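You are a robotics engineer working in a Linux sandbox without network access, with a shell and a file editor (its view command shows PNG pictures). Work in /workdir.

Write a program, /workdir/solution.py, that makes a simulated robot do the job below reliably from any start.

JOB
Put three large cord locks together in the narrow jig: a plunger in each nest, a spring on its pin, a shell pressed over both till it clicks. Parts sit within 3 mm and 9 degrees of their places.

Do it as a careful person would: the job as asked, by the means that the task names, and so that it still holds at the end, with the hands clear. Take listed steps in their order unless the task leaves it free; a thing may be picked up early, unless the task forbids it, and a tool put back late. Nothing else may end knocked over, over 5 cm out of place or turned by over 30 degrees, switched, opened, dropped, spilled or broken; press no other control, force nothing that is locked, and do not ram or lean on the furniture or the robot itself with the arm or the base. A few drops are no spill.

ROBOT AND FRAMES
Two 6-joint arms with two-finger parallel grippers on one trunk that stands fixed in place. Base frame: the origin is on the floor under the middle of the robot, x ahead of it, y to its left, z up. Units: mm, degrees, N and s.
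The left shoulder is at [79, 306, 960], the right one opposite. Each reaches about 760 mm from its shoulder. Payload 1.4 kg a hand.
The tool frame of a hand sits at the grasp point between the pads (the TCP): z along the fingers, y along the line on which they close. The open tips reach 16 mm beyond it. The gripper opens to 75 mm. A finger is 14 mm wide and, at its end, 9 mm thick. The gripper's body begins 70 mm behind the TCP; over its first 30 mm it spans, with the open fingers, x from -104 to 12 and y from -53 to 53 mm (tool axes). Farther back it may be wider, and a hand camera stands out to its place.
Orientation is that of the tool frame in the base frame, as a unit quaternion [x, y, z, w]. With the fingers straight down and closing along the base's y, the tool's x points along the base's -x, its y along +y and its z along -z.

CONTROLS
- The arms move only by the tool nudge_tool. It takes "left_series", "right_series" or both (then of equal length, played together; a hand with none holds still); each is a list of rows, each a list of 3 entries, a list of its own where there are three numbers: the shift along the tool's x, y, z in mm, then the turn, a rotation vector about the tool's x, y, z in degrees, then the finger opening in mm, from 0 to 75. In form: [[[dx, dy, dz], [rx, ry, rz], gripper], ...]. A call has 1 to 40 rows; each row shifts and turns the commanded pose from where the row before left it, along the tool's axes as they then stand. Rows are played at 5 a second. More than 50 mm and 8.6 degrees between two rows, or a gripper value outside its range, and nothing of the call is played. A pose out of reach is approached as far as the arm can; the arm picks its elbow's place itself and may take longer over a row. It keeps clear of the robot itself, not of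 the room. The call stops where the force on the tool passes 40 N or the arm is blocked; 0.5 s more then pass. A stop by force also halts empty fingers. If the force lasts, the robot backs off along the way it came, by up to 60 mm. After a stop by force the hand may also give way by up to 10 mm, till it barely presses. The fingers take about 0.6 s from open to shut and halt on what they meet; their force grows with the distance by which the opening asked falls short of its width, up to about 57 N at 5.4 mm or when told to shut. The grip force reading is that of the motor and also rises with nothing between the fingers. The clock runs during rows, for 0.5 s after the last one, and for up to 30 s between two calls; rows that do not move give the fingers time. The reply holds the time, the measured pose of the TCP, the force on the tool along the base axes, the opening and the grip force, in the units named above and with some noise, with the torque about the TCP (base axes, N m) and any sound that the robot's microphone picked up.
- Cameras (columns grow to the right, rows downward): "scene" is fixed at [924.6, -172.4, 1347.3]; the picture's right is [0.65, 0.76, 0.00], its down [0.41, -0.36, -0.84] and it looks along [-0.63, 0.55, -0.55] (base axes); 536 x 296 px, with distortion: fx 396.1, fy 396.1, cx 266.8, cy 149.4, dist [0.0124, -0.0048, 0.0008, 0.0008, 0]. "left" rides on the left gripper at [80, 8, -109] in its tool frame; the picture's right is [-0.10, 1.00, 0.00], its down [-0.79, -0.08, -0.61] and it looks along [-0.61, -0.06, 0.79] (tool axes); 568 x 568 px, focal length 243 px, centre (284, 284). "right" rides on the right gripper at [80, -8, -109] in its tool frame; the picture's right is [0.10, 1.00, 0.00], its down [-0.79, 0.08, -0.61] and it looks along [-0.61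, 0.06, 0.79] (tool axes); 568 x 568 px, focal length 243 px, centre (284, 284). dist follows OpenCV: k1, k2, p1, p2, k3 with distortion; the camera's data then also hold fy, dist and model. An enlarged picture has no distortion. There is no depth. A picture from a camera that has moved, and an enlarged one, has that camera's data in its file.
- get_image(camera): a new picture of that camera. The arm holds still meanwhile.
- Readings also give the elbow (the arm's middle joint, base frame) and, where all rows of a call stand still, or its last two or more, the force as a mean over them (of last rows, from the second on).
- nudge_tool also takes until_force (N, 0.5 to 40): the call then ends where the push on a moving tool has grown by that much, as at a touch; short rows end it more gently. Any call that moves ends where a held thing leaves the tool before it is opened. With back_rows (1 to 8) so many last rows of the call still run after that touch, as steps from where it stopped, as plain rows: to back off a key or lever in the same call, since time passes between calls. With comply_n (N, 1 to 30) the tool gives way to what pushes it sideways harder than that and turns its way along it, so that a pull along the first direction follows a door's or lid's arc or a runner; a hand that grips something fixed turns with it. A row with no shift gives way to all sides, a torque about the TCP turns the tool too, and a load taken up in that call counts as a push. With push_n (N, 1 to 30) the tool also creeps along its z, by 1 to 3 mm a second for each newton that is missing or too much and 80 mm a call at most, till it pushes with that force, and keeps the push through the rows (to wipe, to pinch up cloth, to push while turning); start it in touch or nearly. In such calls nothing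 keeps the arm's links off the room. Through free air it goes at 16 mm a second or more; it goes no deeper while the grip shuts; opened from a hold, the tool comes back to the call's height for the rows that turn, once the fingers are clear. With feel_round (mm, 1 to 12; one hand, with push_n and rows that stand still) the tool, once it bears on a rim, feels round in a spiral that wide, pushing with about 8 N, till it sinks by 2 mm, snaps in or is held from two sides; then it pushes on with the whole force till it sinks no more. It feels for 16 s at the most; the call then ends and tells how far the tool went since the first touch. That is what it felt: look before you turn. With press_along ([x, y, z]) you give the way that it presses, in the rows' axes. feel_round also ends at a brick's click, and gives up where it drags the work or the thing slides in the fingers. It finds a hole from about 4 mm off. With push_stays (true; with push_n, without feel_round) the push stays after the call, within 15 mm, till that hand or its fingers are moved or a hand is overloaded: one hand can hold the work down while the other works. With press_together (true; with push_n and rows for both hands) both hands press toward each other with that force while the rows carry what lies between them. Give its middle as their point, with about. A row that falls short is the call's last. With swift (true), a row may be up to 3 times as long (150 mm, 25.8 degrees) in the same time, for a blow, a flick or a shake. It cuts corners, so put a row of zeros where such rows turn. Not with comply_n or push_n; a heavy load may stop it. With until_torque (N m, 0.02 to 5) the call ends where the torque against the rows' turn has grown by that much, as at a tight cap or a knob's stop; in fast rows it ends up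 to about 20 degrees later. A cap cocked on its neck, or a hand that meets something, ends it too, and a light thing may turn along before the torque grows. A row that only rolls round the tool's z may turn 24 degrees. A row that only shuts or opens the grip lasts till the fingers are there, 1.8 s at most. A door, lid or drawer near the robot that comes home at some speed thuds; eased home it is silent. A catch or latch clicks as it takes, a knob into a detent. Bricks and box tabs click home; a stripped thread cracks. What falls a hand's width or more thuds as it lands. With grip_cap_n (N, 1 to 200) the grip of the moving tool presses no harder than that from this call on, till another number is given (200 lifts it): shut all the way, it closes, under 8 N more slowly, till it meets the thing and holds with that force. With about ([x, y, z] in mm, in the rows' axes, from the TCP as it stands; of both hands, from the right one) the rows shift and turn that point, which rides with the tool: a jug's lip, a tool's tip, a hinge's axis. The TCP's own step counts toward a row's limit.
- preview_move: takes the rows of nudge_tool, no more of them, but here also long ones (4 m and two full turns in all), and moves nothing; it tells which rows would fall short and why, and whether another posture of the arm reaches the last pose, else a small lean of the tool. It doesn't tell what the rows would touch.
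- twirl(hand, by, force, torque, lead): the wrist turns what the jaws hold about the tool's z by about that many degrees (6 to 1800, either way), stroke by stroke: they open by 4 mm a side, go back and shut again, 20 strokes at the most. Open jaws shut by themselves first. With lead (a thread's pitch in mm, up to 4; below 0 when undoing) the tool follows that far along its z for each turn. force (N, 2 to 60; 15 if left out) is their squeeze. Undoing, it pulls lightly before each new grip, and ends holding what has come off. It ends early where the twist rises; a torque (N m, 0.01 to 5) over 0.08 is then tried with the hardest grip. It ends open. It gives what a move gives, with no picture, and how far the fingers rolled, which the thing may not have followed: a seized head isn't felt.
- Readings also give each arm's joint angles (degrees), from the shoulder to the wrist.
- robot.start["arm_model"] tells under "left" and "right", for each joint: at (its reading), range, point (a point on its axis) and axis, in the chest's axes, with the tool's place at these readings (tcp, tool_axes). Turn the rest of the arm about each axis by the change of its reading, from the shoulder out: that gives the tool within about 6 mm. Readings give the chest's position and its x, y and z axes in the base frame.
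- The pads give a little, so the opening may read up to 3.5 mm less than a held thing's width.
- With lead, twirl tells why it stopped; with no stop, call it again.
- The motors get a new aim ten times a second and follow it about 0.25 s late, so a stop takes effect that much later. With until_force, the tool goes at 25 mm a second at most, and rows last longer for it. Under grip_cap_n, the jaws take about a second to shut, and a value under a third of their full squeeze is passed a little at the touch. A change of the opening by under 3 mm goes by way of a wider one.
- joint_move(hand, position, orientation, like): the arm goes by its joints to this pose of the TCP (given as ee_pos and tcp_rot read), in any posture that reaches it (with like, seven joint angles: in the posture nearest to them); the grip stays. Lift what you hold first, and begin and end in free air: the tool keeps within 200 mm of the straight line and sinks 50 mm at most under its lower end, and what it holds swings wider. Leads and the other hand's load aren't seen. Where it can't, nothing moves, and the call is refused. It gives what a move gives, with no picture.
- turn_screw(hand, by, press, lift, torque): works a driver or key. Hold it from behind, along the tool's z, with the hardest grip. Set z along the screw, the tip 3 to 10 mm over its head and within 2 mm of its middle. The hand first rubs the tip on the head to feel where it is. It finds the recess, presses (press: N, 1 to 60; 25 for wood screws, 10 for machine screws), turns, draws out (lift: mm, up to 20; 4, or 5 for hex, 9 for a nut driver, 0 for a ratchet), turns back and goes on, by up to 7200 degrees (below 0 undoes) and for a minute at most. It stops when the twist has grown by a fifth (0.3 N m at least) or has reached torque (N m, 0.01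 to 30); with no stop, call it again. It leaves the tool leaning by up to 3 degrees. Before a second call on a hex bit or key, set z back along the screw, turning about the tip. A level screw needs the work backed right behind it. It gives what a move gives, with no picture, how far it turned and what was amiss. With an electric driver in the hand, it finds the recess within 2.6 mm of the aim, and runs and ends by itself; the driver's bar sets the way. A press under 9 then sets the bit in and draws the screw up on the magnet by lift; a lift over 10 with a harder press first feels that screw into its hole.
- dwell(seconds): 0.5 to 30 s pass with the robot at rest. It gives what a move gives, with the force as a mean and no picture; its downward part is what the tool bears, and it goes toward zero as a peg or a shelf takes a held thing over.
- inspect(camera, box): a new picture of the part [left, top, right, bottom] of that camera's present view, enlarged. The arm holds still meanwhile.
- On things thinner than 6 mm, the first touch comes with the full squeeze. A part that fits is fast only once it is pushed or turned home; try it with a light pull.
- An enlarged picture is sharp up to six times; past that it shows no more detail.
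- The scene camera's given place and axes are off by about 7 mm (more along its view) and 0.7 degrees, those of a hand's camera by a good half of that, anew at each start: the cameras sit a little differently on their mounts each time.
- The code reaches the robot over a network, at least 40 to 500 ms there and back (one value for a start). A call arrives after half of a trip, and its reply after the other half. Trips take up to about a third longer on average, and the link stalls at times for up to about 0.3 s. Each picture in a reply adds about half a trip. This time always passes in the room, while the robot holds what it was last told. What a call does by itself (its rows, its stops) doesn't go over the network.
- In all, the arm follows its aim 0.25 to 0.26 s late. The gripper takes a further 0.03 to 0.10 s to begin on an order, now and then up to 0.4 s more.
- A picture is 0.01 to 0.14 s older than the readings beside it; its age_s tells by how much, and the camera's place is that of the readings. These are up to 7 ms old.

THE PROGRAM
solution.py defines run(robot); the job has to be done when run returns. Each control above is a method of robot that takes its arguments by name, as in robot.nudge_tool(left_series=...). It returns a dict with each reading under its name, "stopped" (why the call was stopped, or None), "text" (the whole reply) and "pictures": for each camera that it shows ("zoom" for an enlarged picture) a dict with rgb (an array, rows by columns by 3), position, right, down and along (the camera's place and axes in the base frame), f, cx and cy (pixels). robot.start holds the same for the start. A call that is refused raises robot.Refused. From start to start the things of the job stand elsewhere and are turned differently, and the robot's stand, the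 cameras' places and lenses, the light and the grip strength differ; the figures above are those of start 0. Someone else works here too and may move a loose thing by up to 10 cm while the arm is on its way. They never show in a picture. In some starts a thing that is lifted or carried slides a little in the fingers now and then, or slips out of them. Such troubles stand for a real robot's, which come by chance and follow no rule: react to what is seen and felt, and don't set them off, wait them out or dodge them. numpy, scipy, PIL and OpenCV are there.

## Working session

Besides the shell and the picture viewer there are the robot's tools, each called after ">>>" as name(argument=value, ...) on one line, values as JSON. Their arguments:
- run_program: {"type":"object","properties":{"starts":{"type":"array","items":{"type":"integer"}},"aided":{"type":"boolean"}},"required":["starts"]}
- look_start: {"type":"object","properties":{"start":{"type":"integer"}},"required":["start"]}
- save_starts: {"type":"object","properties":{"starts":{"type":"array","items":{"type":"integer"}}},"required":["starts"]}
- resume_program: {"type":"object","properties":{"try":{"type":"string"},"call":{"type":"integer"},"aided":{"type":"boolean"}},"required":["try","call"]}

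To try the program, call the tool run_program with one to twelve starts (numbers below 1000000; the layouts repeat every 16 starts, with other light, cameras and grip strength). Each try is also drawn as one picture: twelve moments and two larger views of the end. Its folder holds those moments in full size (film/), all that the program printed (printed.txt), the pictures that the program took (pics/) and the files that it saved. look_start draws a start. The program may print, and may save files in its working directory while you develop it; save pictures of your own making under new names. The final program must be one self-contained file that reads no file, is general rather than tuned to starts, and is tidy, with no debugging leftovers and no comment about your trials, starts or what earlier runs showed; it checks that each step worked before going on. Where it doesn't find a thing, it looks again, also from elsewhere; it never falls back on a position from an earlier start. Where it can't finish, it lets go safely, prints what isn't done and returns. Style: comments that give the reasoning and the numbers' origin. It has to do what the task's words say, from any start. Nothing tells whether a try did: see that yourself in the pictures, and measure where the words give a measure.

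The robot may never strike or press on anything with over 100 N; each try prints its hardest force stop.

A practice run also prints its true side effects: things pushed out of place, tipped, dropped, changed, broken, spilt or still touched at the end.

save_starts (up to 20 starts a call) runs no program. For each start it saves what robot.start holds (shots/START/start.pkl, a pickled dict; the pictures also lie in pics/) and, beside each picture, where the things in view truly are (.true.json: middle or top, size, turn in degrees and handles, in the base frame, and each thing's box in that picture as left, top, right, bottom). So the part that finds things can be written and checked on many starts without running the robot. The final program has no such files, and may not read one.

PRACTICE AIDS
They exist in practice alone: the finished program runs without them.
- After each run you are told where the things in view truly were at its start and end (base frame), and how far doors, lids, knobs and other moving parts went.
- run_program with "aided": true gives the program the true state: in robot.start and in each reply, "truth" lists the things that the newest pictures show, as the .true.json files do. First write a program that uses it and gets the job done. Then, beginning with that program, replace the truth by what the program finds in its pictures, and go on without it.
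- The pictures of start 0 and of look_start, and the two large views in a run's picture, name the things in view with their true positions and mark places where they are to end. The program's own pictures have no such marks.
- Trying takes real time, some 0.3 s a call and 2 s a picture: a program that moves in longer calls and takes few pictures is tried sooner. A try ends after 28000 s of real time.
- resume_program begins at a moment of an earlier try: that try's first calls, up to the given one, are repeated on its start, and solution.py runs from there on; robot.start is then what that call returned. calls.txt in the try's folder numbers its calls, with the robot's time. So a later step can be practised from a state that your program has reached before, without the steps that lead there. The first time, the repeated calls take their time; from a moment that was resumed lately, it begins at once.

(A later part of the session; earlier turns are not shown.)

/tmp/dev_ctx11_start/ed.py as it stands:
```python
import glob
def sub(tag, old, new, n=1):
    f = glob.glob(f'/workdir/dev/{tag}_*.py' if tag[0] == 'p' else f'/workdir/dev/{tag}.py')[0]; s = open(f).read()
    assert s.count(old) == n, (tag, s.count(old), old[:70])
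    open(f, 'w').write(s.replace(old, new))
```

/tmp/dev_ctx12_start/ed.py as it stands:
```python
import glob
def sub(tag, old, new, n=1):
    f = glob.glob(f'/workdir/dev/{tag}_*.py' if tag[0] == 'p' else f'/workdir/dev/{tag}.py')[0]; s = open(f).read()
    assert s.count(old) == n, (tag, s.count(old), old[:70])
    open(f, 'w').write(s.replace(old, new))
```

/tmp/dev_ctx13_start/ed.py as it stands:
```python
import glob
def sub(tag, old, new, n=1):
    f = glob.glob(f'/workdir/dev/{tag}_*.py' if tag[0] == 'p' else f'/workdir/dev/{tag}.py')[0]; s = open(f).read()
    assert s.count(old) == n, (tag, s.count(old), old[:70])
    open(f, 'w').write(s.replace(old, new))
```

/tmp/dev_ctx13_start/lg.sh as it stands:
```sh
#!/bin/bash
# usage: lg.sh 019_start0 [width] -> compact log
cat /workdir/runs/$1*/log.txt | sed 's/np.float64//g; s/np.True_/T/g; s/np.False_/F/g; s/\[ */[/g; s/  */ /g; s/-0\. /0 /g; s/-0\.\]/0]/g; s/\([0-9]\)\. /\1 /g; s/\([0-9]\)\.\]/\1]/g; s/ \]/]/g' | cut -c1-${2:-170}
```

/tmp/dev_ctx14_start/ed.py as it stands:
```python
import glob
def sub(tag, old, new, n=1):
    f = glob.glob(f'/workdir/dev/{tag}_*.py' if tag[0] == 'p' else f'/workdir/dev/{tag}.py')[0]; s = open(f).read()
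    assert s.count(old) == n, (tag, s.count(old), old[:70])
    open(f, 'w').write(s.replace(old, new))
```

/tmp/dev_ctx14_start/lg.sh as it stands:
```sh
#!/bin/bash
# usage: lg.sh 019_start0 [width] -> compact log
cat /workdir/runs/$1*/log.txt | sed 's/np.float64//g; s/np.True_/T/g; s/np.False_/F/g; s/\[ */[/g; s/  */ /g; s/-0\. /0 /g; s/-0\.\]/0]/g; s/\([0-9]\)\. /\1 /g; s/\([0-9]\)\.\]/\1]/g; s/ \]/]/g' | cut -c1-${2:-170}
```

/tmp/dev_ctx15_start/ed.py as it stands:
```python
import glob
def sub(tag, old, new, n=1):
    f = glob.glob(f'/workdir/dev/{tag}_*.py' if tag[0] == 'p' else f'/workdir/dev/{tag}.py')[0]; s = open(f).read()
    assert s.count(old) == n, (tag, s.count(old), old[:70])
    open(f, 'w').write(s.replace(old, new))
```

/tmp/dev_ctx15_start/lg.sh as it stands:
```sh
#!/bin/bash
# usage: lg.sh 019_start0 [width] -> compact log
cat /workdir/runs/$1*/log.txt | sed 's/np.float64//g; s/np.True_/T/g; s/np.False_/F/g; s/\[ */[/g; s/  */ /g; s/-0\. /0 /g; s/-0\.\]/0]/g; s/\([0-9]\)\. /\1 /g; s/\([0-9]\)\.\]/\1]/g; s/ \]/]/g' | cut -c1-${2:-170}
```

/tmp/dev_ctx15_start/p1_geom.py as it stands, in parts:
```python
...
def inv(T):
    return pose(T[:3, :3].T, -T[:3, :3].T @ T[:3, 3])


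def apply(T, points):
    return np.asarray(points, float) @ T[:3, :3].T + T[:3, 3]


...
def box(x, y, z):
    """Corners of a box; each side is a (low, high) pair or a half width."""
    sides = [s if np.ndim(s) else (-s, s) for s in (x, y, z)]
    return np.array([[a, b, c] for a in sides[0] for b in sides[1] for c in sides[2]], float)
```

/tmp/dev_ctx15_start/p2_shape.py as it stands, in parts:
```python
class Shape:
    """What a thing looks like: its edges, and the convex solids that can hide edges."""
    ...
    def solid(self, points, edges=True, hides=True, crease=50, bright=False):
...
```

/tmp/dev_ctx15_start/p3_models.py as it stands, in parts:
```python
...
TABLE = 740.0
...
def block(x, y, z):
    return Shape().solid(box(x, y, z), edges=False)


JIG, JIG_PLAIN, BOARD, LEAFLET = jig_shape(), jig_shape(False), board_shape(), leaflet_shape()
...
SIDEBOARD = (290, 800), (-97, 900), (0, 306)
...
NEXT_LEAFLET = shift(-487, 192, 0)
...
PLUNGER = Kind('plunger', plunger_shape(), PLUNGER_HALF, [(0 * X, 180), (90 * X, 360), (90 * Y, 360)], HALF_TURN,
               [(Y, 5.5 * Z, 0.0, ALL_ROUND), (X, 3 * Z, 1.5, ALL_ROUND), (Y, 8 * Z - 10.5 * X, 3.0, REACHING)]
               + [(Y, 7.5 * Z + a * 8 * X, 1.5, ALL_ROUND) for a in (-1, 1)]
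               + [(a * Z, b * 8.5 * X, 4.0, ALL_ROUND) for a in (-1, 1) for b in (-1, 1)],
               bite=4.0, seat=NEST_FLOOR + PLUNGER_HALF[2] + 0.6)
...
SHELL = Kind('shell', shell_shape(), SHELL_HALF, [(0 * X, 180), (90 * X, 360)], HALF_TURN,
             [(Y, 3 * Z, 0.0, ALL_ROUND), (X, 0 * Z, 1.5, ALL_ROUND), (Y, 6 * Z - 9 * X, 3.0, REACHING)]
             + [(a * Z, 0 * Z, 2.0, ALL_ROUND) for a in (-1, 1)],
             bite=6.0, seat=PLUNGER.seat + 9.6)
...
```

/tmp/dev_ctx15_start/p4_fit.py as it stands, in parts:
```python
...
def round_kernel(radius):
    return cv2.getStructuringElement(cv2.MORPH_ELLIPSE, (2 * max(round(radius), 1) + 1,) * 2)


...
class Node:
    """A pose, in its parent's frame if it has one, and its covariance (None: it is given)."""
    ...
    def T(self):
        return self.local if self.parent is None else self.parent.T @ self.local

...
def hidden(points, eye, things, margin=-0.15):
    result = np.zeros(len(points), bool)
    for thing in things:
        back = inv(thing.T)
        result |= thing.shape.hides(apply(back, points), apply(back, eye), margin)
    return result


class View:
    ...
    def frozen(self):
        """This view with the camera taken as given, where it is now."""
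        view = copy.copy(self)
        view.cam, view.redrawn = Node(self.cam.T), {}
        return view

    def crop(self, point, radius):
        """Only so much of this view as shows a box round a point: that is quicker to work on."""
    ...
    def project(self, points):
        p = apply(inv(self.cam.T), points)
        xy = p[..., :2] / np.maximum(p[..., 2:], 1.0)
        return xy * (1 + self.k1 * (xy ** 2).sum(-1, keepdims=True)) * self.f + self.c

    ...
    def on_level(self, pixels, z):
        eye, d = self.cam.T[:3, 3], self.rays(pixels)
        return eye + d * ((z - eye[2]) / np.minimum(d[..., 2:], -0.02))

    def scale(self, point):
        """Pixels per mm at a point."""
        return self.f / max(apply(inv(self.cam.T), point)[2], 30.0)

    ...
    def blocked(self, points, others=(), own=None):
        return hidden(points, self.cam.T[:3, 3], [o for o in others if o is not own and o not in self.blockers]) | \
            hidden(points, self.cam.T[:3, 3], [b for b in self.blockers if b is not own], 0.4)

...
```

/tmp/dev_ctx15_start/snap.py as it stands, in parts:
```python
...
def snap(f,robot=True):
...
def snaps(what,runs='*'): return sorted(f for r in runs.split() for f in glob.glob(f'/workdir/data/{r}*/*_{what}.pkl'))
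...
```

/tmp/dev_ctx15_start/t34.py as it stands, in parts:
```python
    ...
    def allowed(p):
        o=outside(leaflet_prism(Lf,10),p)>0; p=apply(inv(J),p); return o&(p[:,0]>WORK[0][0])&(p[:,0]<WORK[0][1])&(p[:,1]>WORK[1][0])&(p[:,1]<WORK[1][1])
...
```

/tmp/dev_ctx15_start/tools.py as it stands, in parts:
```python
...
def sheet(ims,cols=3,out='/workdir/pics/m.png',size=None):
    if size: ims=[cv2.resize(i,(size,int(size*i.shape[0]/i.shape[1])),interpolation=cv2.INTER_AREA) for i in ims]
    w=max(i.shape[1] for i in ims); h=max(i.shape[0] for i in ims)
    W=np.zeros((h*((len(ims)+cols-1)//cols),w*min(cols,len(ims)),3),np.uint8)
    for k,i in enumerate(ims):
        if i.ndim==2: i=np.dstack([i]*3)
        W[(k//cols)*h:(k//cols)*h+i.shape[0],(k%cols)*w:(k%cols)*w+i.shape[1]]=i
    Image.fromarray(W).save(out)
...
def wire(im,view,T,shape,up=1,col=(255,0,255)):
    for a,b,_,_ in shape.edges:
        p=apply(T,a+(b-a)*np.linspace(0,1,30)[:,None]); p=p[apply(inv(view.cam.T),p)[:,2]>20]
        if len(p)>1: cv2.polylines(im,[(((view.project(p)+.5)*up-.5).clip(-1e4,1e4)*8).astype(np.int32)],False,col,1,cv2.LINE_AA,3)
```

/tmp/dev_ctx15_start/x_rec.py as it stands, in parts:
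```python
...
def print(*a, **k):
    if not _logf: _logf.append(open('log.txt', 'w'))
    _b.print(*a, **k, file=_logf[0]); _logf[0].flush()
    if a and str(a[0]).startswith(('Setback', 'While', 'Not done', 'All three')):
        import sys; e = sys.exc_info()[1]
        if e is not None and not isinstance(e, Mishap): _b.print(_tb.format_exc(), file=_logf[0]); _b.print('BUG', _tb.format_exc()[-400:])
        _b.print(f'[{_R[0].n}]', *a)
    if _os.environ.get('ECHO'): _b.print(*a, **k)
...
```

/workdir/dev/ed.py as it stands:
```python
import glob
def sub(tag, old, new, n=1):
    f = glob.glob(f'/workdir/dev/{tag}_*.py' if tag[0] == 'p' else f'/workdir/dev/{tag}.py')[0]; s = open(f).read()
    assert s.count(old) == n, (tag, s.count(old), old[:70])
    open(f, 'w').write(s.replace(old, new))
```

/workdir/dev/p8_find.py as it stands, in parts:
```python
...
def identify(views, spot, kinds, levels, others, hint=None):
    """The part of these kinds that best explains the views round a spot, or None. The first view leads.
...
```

View /workdir/runs/038_start47/film.png

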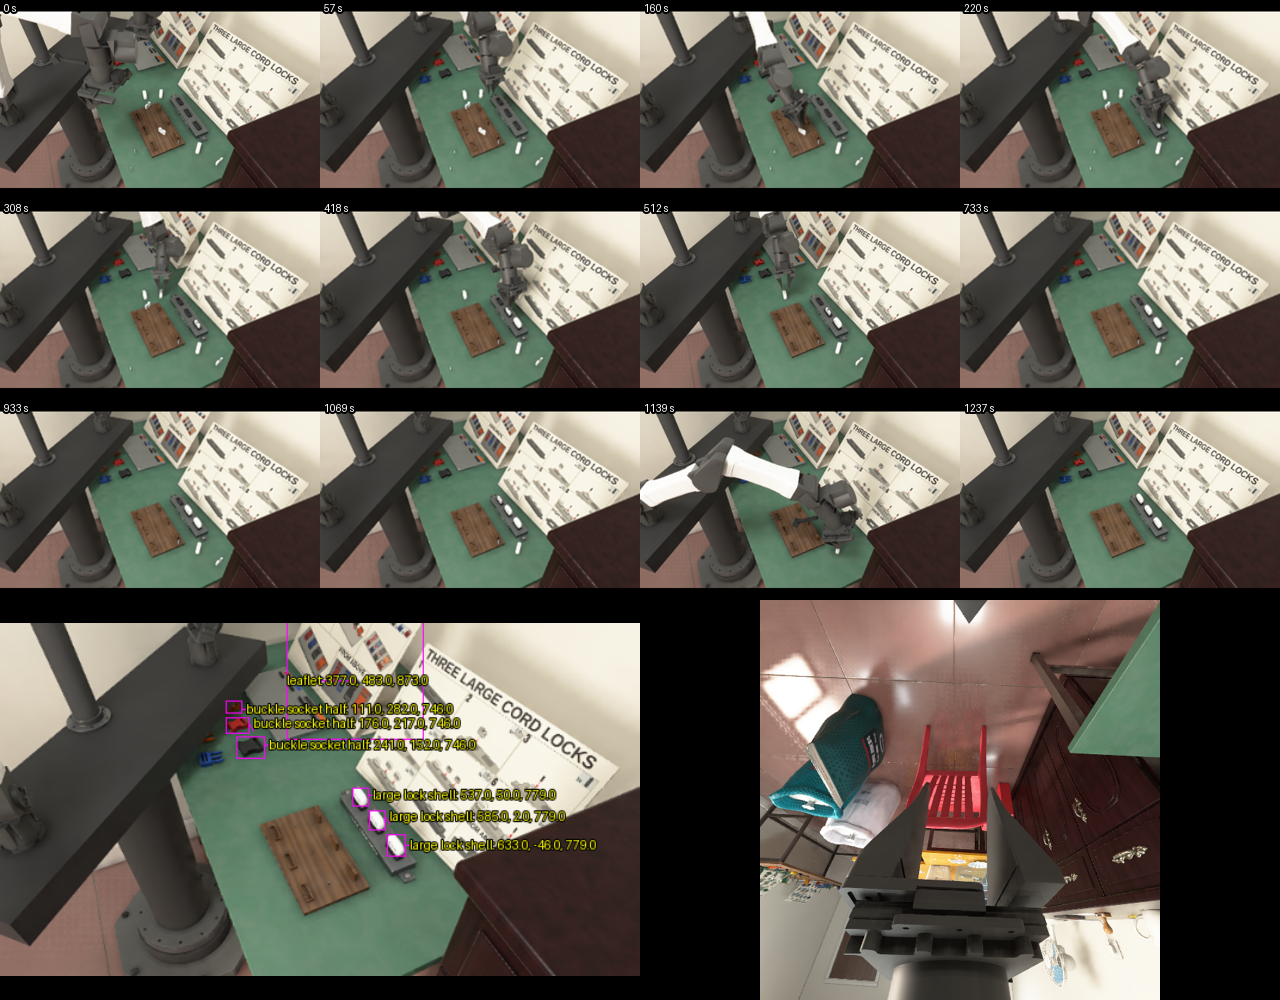

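```bash
cd /workdir/dev; (OMP_NUM_THREADS=1 timeout 900 python dump.py 038_start47 400 > /dev/null 2>&1 &); ./lg.sh 038_start47 150 | grep -n -E "note|found|gone|review|Setback|confirm" | head -70; ls ../runs/038_start47/n*.jpg | xargs -n1 basename | tr '\n' ' '; python - <<'EOF'
import cv2,glob
f=sorted(glob.glob('/workdir/runs/038_start47/n*.jpg'))[0]; im=cv2.imread(f); print(im.shape); s=1280/im.shape[1]; cv2.imwrite('/workdir/pics/m.png',cv2.resize(im,None,fx=min(s,1),fy=min(s,1),interpolation=cv2.INTER_AREA))
EOF
```

```text
5:review t=10
6: note 27 cpu 19 unsure set()
7: found shell [150.3 -43.5 14.1] up [0.1 0 1] doubt 0.0 nest None home False
8: found plunger [35.8 -128.9 20.1] up [0 0 1] doubt 0.0 nest None home False
9: found shell [-170.2 -112.2 14] up [0.1 0 1] doubt 0.0 nest None home False
10: found shell [-147.1 -47.4 14] up [0.1 0 1] doubt 0.0 nest None home False
11: found plunger [-104.1 -125.8 20.1] up [0 0 1] doubt 0.0 nest None home False
12: found spring [65 -247.5 8.4] up [0 0 1] doubt 0.0 nest None home False
13: found spring [121.3 -283.2 8.4] up [0 0 1] doubt 0.0 nest None home False
14: found spring [99.4 -95.7 17] up [0 0 1] doubt 0.0 nest None home False
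16: note 33 cpu 28 unsure set()
17: found spring [264.5 -6.7 2.6] up [0 1 0] doubt 1.1 nest None home False
19: note 38 cpu 22 unsure set()
20: found spring [276.7 -193.5 2.6] up [0 1 0] doubt 1.4 nest None home False
22: note 42 cpu 0 unsure set()
24: note 48 cpu 10 unsure set()
30: confirm 56 plunger [36 -128.8 20.4] up [0 0 1] doubt 0.0 nest None home False moved [0.2 -0.1 0.3]
60: confirm 95 spring [64.8 -247.7 8.1] up [0 0 1] doubt 0.0 nest None home False moved [-0.3 0.1 -0.3]
94: confirm 131 shell [-147.2 -47.1 13.8] up [0.1 0 1] doubt 0.0 nest None home False moved [0.2 0.2 -0.3]
131: confirm 174 plunger [-103.7 -125.8 20.2] up [0 0 1] doubt 0.0 nest None home False moved [0.3 -0.3 0.2]
157: confirm 206 spring [120.9 -282.4 7.9] up [0 0 1] doubt 0.0 nest None home False moved [0.3 0.8 -0.5]
192: confirm 247 shell [-169.8 -112.1 14] up [0.1 0 1] doubt 0.0 nest None home False moved [0.3 -0.2 0]
225:review t=588
226: note 302 cpu 11 unsure set()
228: note 308 cpu 41 unsure set()
230: note 312 cpu 21 unsure set()
232: note 318 cpu 11 unsure set()
233: found plunger [-228.4 110.6 11.5] up [0 0 1] doubt 2.8 nest None home False
237:Setback: the plunger does not lie where it was seen
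238:review t=744
239: note 343 cpu 15 unsure set()
241: note 347 cpu 11 unsure set()
243: note 353 cpu 10 unsure set()
245: note 359 cpu 12 unsure set()
246: gone spring [276.7 -193.5 2.6] up [0 1 0] doubt 1.4 nest None home False
248: note 364 cpu 8 unsure set()
250:review t=852
251: note 381 cpu 12 unsure set()
253: note 386 cpu 38 unsure set()
254: gone spring [264.5 -6.7 2.6] up [0 1 0] doubt 1.1 nest None home False
255: found plunger [223.9 -7.3 11.4] up [0 0 1] doubt 0.0 nest None home False
260: confirm 393 plunger [222.6 -7 11.5] up [0 0 1] doubt 0.0 nest None home False moved [-0.7 1.1 0.1]
279: confirm 421 plunger [-5.8 -259.7 11.5] up [0 0 1] doubt 0.1 nest None home False moved [0.4 -0.3 -0.6]
285: confirm 428 plunger [-5.8 -259.8 11.5] up [0 0 1] doubt 0.0 nest None home False moved [0 -0.1 0]
313: confirm 463 spring [99.4 -96.4 17.1] up [0 0 1] doubt 0.0 nest None home False moved [-0.5 -0.4 0]
346: confirm 497 shell [150 -43.7 13.6] up [0.1 0 1] doubt 0.0 nest None home False moved [-0.3 0 -0.4]
377:review t=1207
378: note 551 cpu 13 unsure set()
n0027.jpg n0033.jpg n0038.jpg n0042.jpg n0048.jpg n0302.jpg n0308.jpg n0312.jpg n0318.jpg n0343.jpg n0347.jpg n0353.jpg n0359.jpg n0364.jpg n0381.jpg n0386.jpg n0551.jpg (1288, 1578, 3)
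```

View /workdir/pics/m.png

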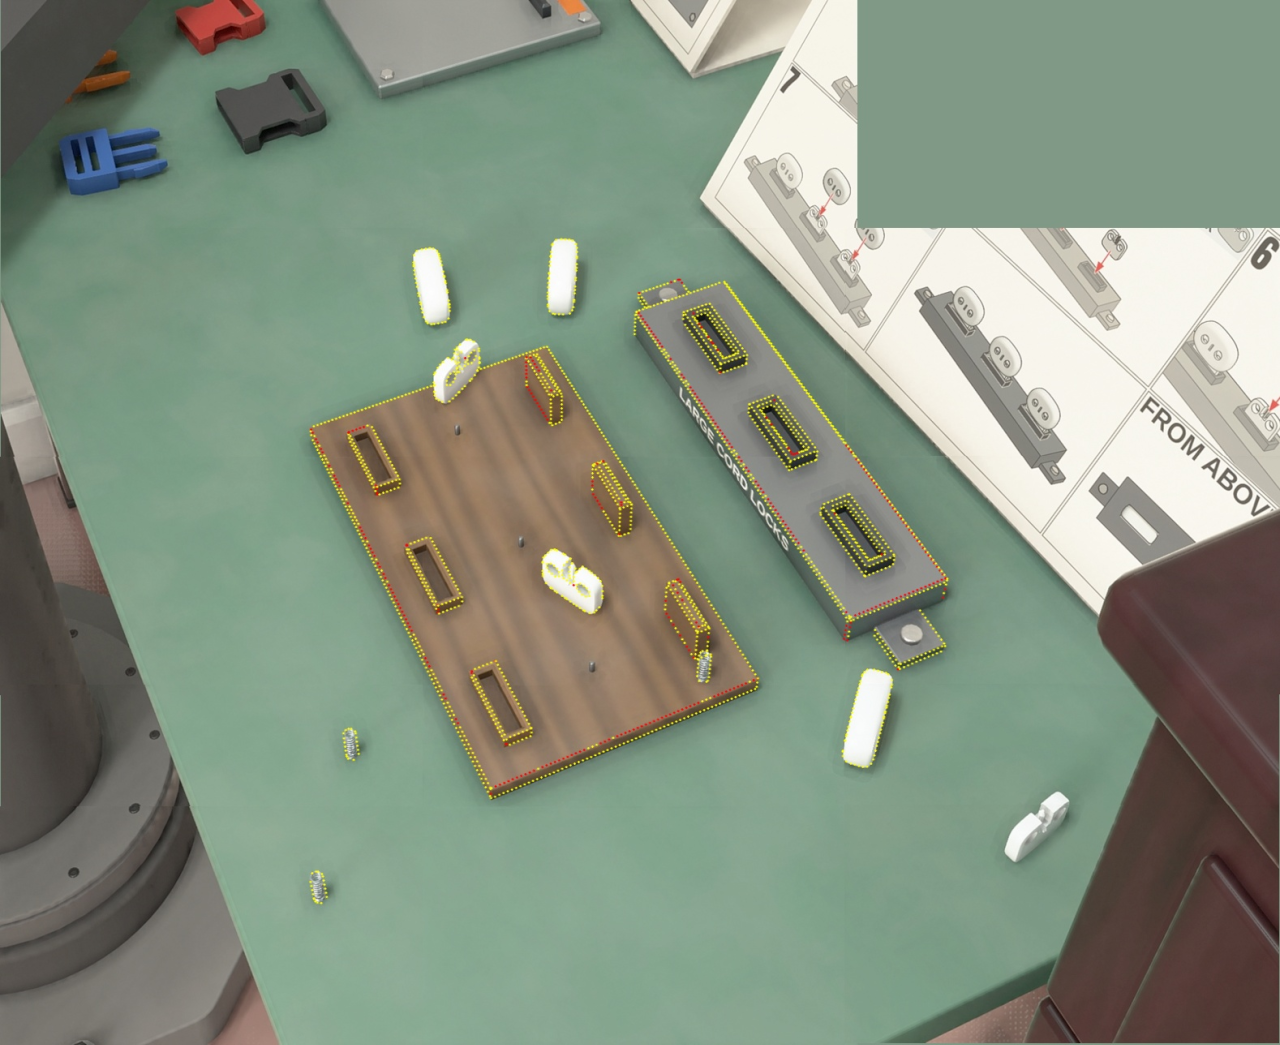

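```bash
cd /workdir/dev; sed -n 1,100p p91_bench.py; sleep 20; ls /workdir/data/038_start47/*note.pkl
```

```text
# ----------------------------------------------------------------------------
# The robot's picture of its work place. All poses are reckoned from the jig's.
# ----------------------------------------------------------------------------
NESTS = range(3)


def miss(goal, actual, point=(0, 0, 0)):
    """How far a point (mm) and the turn (degrees) are off, in the goal's axes."""
    D = inv(goal) @ actual
    return np.r_[apply(D, point) - point, rotvec(D[:3, :3]) / DEG]


class Bench:
    def __init__(self, robot):
        self.arms = [Arm(robot, hand) for hand in ('left', 'right')]
        self.scene = Camera(robot, 'scene', Node(View(robot.start['pictures']['scene']).read))
        self.furniture = [Node(np.eye(4), block(*b)) for b in (CROSS_BAR, MAST)]
        self.blockers = self.furniture + [n for arm in self.arms for n in (arm.body, arm.limbs)]
        for camera in (self.scene, *(arm.camera for arm in self.arms)):
            camera.blockers = camera.whole.blockers = self.blockers
        self.jig = self.board = self.leaflet = None
        self.parts = []
        self.ghosts = []                      # parts that a closer look did not bear out
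        self.unsure = set()                   # nests whose content is in doubt
        self.served = set()                   # the kinds and nests for which a part has been brought
        self.stale = True                     # something loose may lie elsewhere by now

    def survey(self):
        """Set up the cameras and find the jig, the board and the leaflet."""
        for arm in self.arms:
            arm.calibrate()
            self.turn_aside(arm)
        if not any(self.find_jig(view, span) for view, span in self.overviews()):
            raise Mishap('the jig was not found')
        self.anchor()
        # The leaflet stands somewhere behind the jig, facing it.
        self.leaflet = Node(self.jig.T @ shift(0, 190, 0), LEAFLET)
        found = [Node(self.jig.T, block(*SIDEBOARD)), Node(self.jig.T @ NEXT_LEAFLET, LEAFLET), self.leaflet]
        self.furniture += found
        self.blockers += found
        slide_fit(self.scene.look(), self.leaflet, 90, 24, self.things)
        self.leaflet.reset(self.leaflet.T, None)

    @staticmethod
    def turn_aside(arm, share=1.0):
        """Swing the drawn-in arm outward, or a share of that way: this is safe before the room is known."""
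        arm.follow(joint_line(arm.chain, arm.q, PARKED[arm.hand] * [share, 1, 1, 1, 1, 1], 35))

    def overviews(self):
        """Wide pictures, one after the other, each with how many mm a place in it may be off."""
        yield self.scene.look(), 30
        for arm in self.arms:
            self.turn_aside(arm, -0.2)
            view = arm.look()
            self.turn_aside(arm)
            yield view, 90

    def find_jig(self, overview, span):
        """The brown board stands out best. The jig is about 138 mm behind it."""
        green, brown, _ = colours(overview.rgb)
        for guess in slab_guesses(overview, brown, green, TABLE + BOARD_TOP, (110, 64), 3):
            view, found = self.scene.look(guess[:3, 3] + TABLE * Z, 140 + span), []
            for turn in HALF_TURN:
                board = Node(shift(0, 0, TABLE) @ guess @ pose(turn), BOARD)
                support = slide_fit(view, board, span, 8)
                jig = Node(board.T @ shift(0, 138, 0), JIG_PLAIN)
                found.append((support + slide_fit(view, jig, 1.5 * span, 10, [board]), board, jig))
            support, board, jig = max(found, key=lambda f: f[0])
            if support > 1.3:
                self.board, self.jig = board, jig
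                return True
        return False

    def anchor(self):
        """Settle the scene camera, the jig and the board together; from then on they are given."""
        cam, jig, board = self.scene.node, self.jig, self.board
        cam.reset(cam.local, spread(8, 0.8))
        jig.shape = JIG
        views = [self.scene.look(T[:3, 3], 70) for T in (jig.T, board.T)]
        pairs = [(v, b) for v in views for b in (board, jig)]
        fit(pairs, blurs=(4, 3, 2, 1))
        jig.reset(jig.local, None)
        fit(pairs, blurs=(2, 1))
        for node in (cam, board):
            node.reset(node.local, None)

    def track(self):
        """Follow the board and the leaflet: they stand loose, so they may be moved or pushed."""
        whole, close = self.scene.look(), self.scene.look(self.board.T[:3, 3], 130)
        for view, thing, span, usual in ((whole, self.leaflet, 125, 0.55), (whole, self.board, 125, 0.55),
                                         (close, self.board, 6, 1.0)):
            probe, T = Probe(view, thing, self.things, 4, 4.0), thing.T
            if probe.n > 0.3 * probe.whole and probe.support() < usual:
                if slide_fit(view, thing, span, span / 4, self.things) > max(probe.support() + 0.1, 0.7):
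                    self.stale |= norm(gap(thing.T, T)[:3]) > 6
                    T = thing.T
                thing.reset(T, None)

/workdir/data/038_start47/0027_note.pkl
```

```bash
cd /workdir/dev; cat > w6.py <<'EOF'
from snap import *
job,(view,sure),k=snap('/workdir/data/038_start47/0027_note.pkl'); B=job.bench
p=apply(B.jig.T,[222.6,-7,11.4]); print(p, view.project(p), view.blocked(p[None]), [hidden(p[None],view.cam.T[:3,3],[b],0.4)[0] for b in view.blockers], B.allowed(p[None]))
print('eye',apply(inv(B.jig.T),view.cam.T[:3,3]))
v=view.frozen(); scale=v.scale(v.on_level(v.size/2,TABLE)); print(scale, v.scale(p))
white = cv2.morphologyEx(v.white, cv2.MORPH_OPEN, round_kernel(2 * scale)); mask=cv2.GaussianBlur(white,(0,0),4*scale)
u,w=v.project(p).astype(int); print(mask[w-20:w+20,u-20:u+20].max(), v.white[w-20:w+20,u-20:u+20].max())
r=identify([v.crop(p,38)],p,(PLUNGER,SHELL),B.levels,[B.jig,B.board]); print(r and (r.kind.name,r.T,r.doubt))
im=v.rgb.copy()
for b in B.furniture[2:3]: wire(im,v,b.T,Shape().solid(box(*SIDEBOARD)))
sheet([im],1,size=1280)
EOF
python w6.py
```

```text
[ 738.06 -161.64  751.4 ] [1276.32 1017.95] [ True] [np.False_, np.False_, np.False_, np.False_, np.False_, np.False_, np.True_, np.False_, np.False_] [ True]
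eye [ 498.21 -352.13  725.67]
2.5953339512140414 3.0000115818883413
0.69624084 1.0
None
```

View /workdir/pics/m.png

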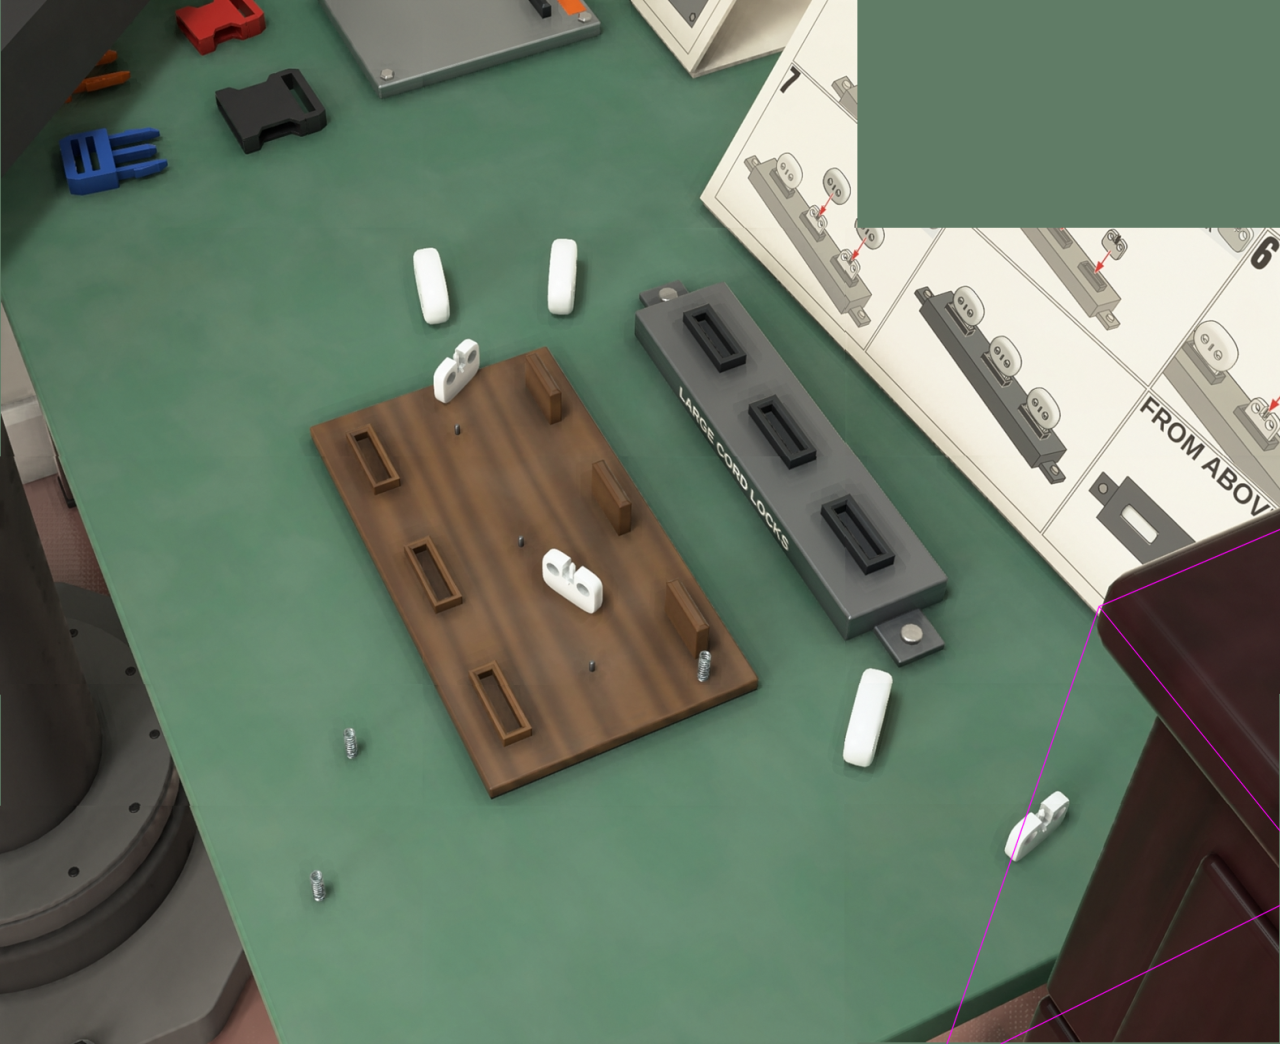

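```bash
cd /workdir/dev; cat > w6.py <<'EOF'
from snap import *
ims=[]
for run in ('038_start47','037_start33','035_start41','028_start22'):
    job,(view,sure),k=snap(snaps('note',run)[0]); B=job.bench
    v=view.frozen(); im=(255*(v.rgb/255.)**0.6).astype(np.uint8)
    wire(im,v,B.jig.T,Shape().solid(box((290,800),(-97,900),(282,306))))
    wire(im,v,B.jig.T,Shape().solid(box((318,800),(-70,900),(0,282))),col=(0,255,255))
    ims.append(im[:,im.shape[1]//2:])
sheet(ims,2,size=640)
EOF
python w6.py
```

```text
(no output)
```

View /workdir/pics/m.png

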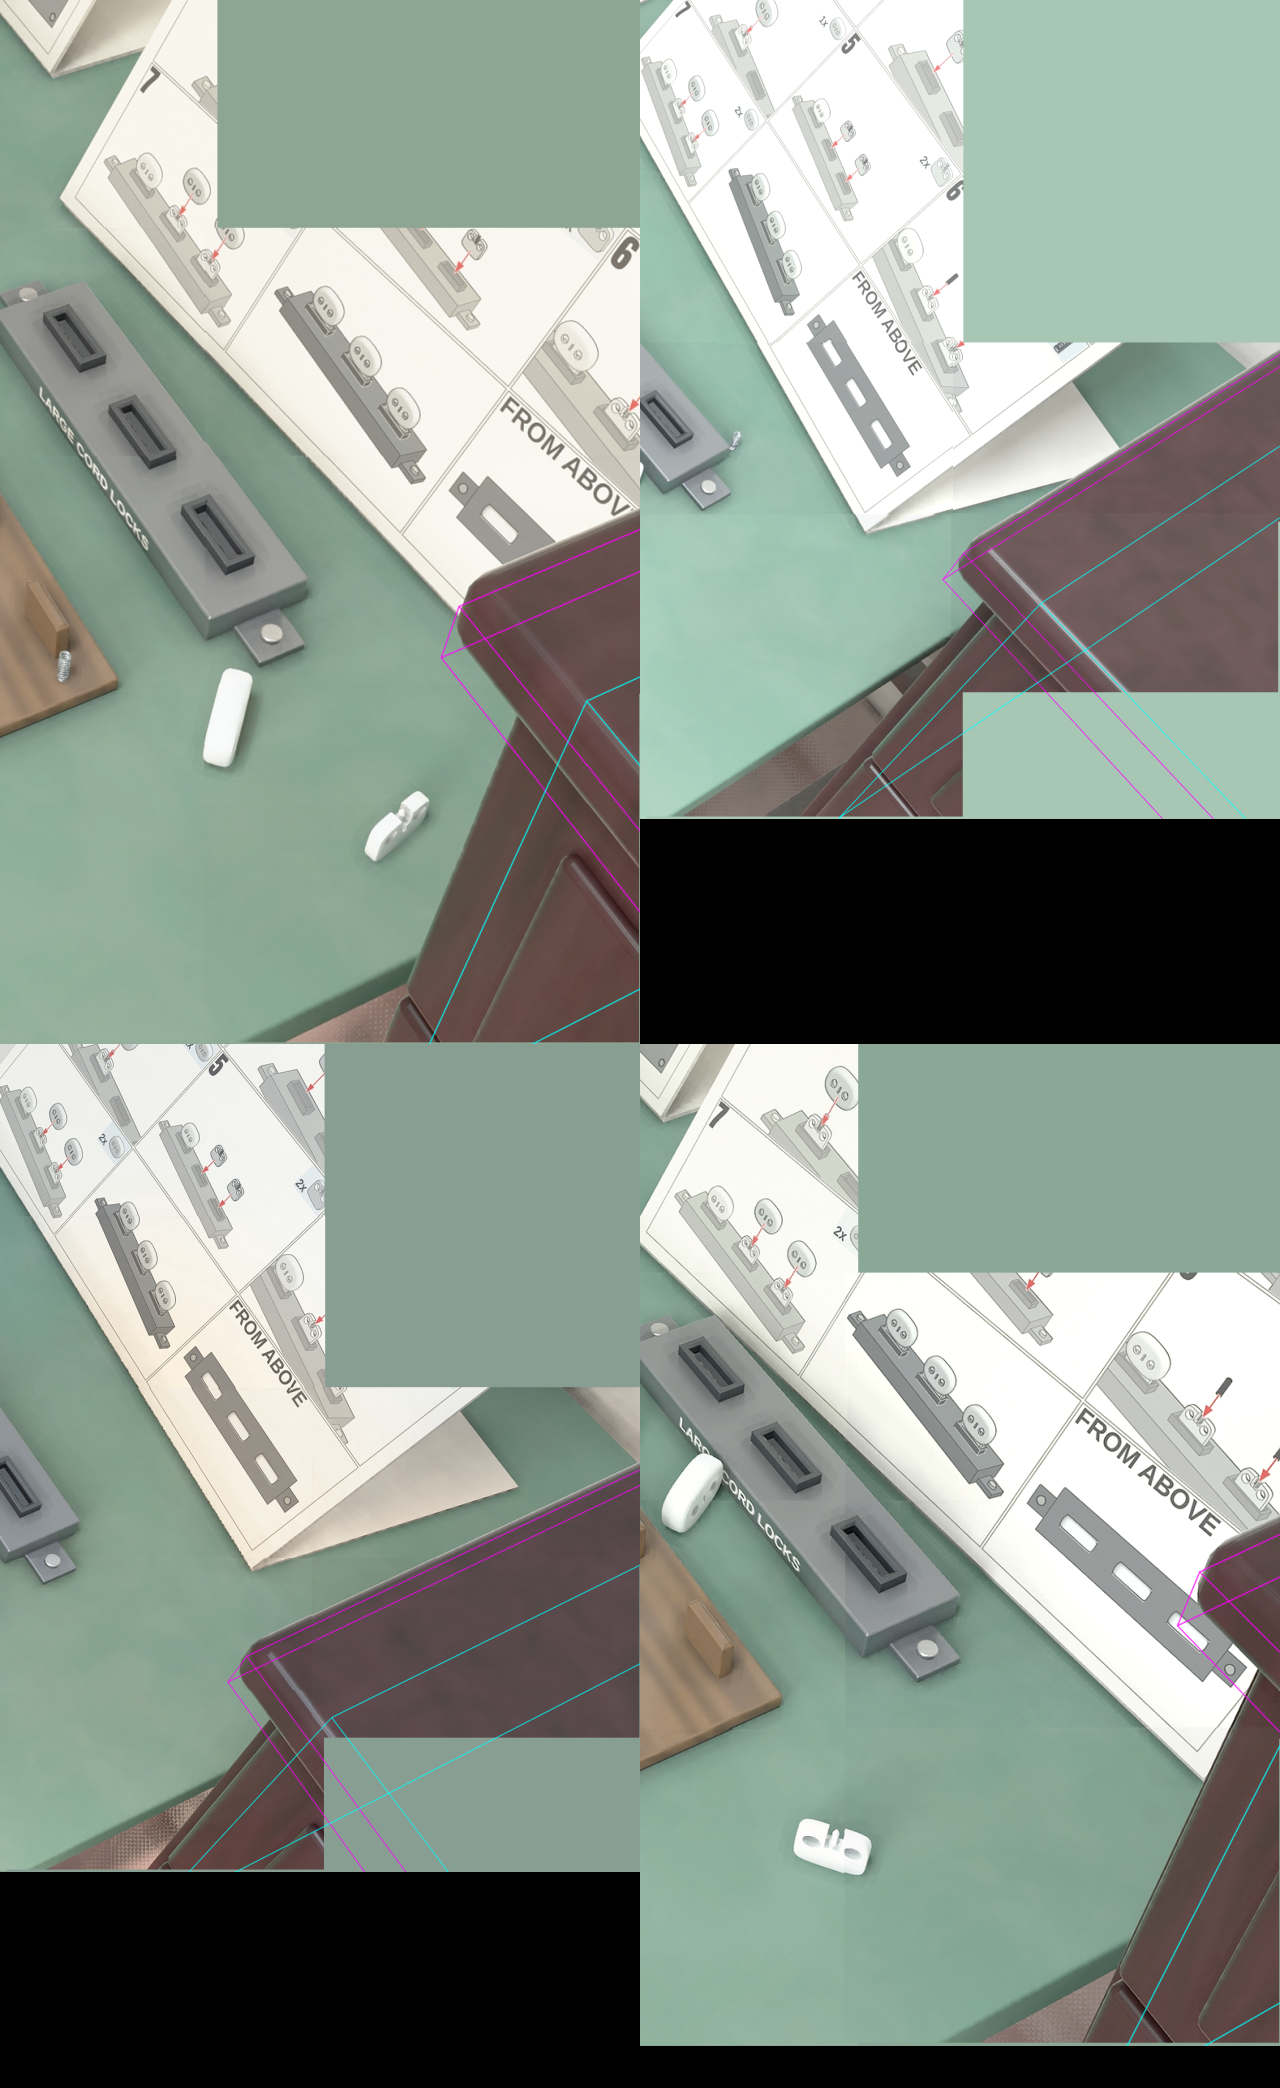

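```bash
cd /workdir/dev; sed -i 's/(282,306)/(296,320)/; s/(318,800),(-70,900),(0,282)/(307,800),(-82,900),(0,296)/; s/ims.append(im\[:,im.shape\[1\]\/\/2:\])/ims.append(im[im.shape[0]*4\/\/10:,im.shape[1]*6\/\/10:])/; s/sheet(ims,2,size=640)/sheet(ims,4,size=400)/' w6.py; python w6.py
```

```text
(no output)
```

View /workdir/pics/m.png

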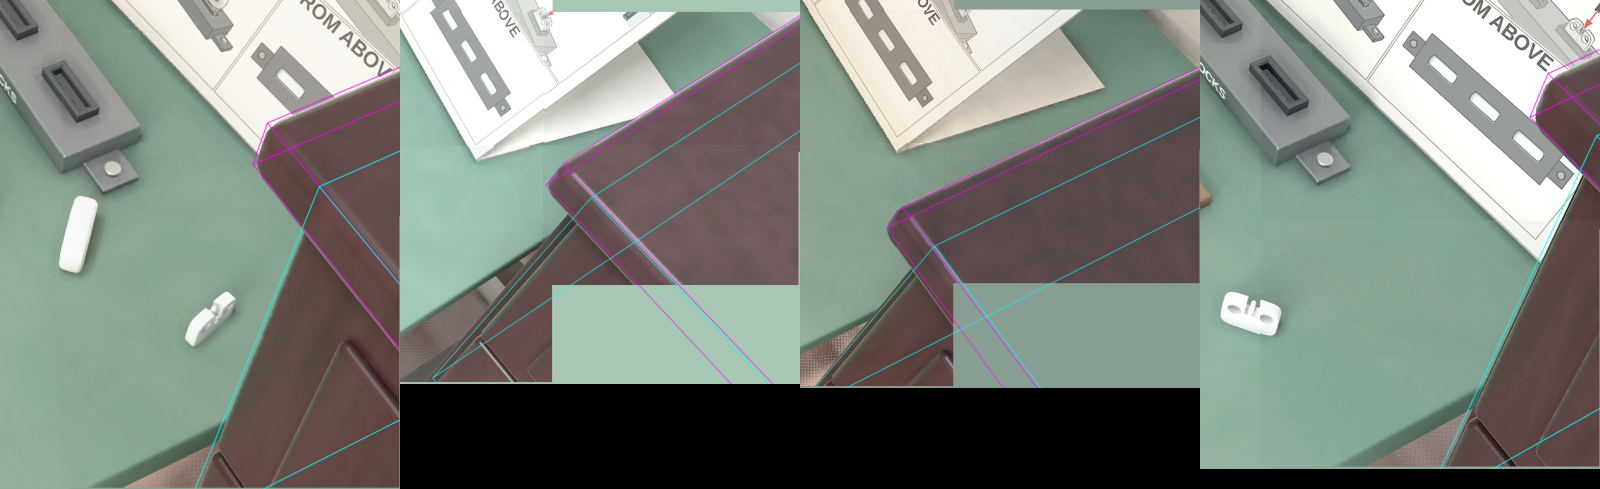

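```bash
cd /workdir/dev; cat > /tmp/e3.py <<'EOF'
from ed import sub
sub('p3', '''SIDEBOARD = (290, 800), (-97, 900), (0, 306)
''', '''SIDEBOARD = (290, 800), (-97, 900), (0, 320)
SIDEBOARD_PIECES = ((307, 800), (-82, 900), (0, 296)), ((290, 800), (-97, 900), (296, 320))
''')
sub('p91', '''        found = [Node(self.jig.T, block(*SIDEBOARD)), Node(self.jig.T @ NEXT_LEAFLET, LEAFLET), self.leaflet]
''', '''        found = [Node(self.jig.T, block(*piece)) for piece in SIDEBOARD_PIECES]
        found += [Node(self.jig.T @ NEXT_LEAFLET, LEAFLET), self.leaflet]
''')
EOF
PYTHONPATH=. python /tmp/e3.py; grep -n "furniture" p*.py; python - <<'EOF'
import cv2,glob,numpy as np
ims=[]
for n in (33,38,48,308,312,318,347,353,386):
    im=cv2.imread(f'/workdir/runs/038_start47/n{n:04d}.jpg'); s=min(500/im.shape[1],420/im.shape[0]); im=cv2.resize(im,None,fx=s,fy=s,interpolation=cv2.INTER_AREA)
    W=np.zeros((420,500,3),np.uint8); W[:im.shape[0],:im.shape[1]]=im; cv2.putText(W,str(n),(4,22),0,.8,(255,0,255),2); ims.append(W)
cv2.imwrite('/workdir/pics/m.png',np.vstack([np.hstack(ims[i:i+3]) for i in range(0,9,3)]))
EOF
```

```text
p8_find.py:172:def find_parts(view, allowed, levels, known, furniture):
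p8_find.py:196:            spot, others = view.on_level(pixel, TABLE + 12), [*furniture, *known, *found]
p91_bench.py:19:        self.furniture = [Node(np.eye(4), block(*b)) for b in (CROSS_BAR, MAST)]
p91_bench.py:20:        self.blockers = self.furniture + [n for arm in self.arms for n in (arm.body, arm.limbs)]
p91_bench.py:42:        self.furniture += found
p91_bench.py:172:            spots, self.scene.node.T[:3, 3], [self.jig, self.board, *self.furniture])
```

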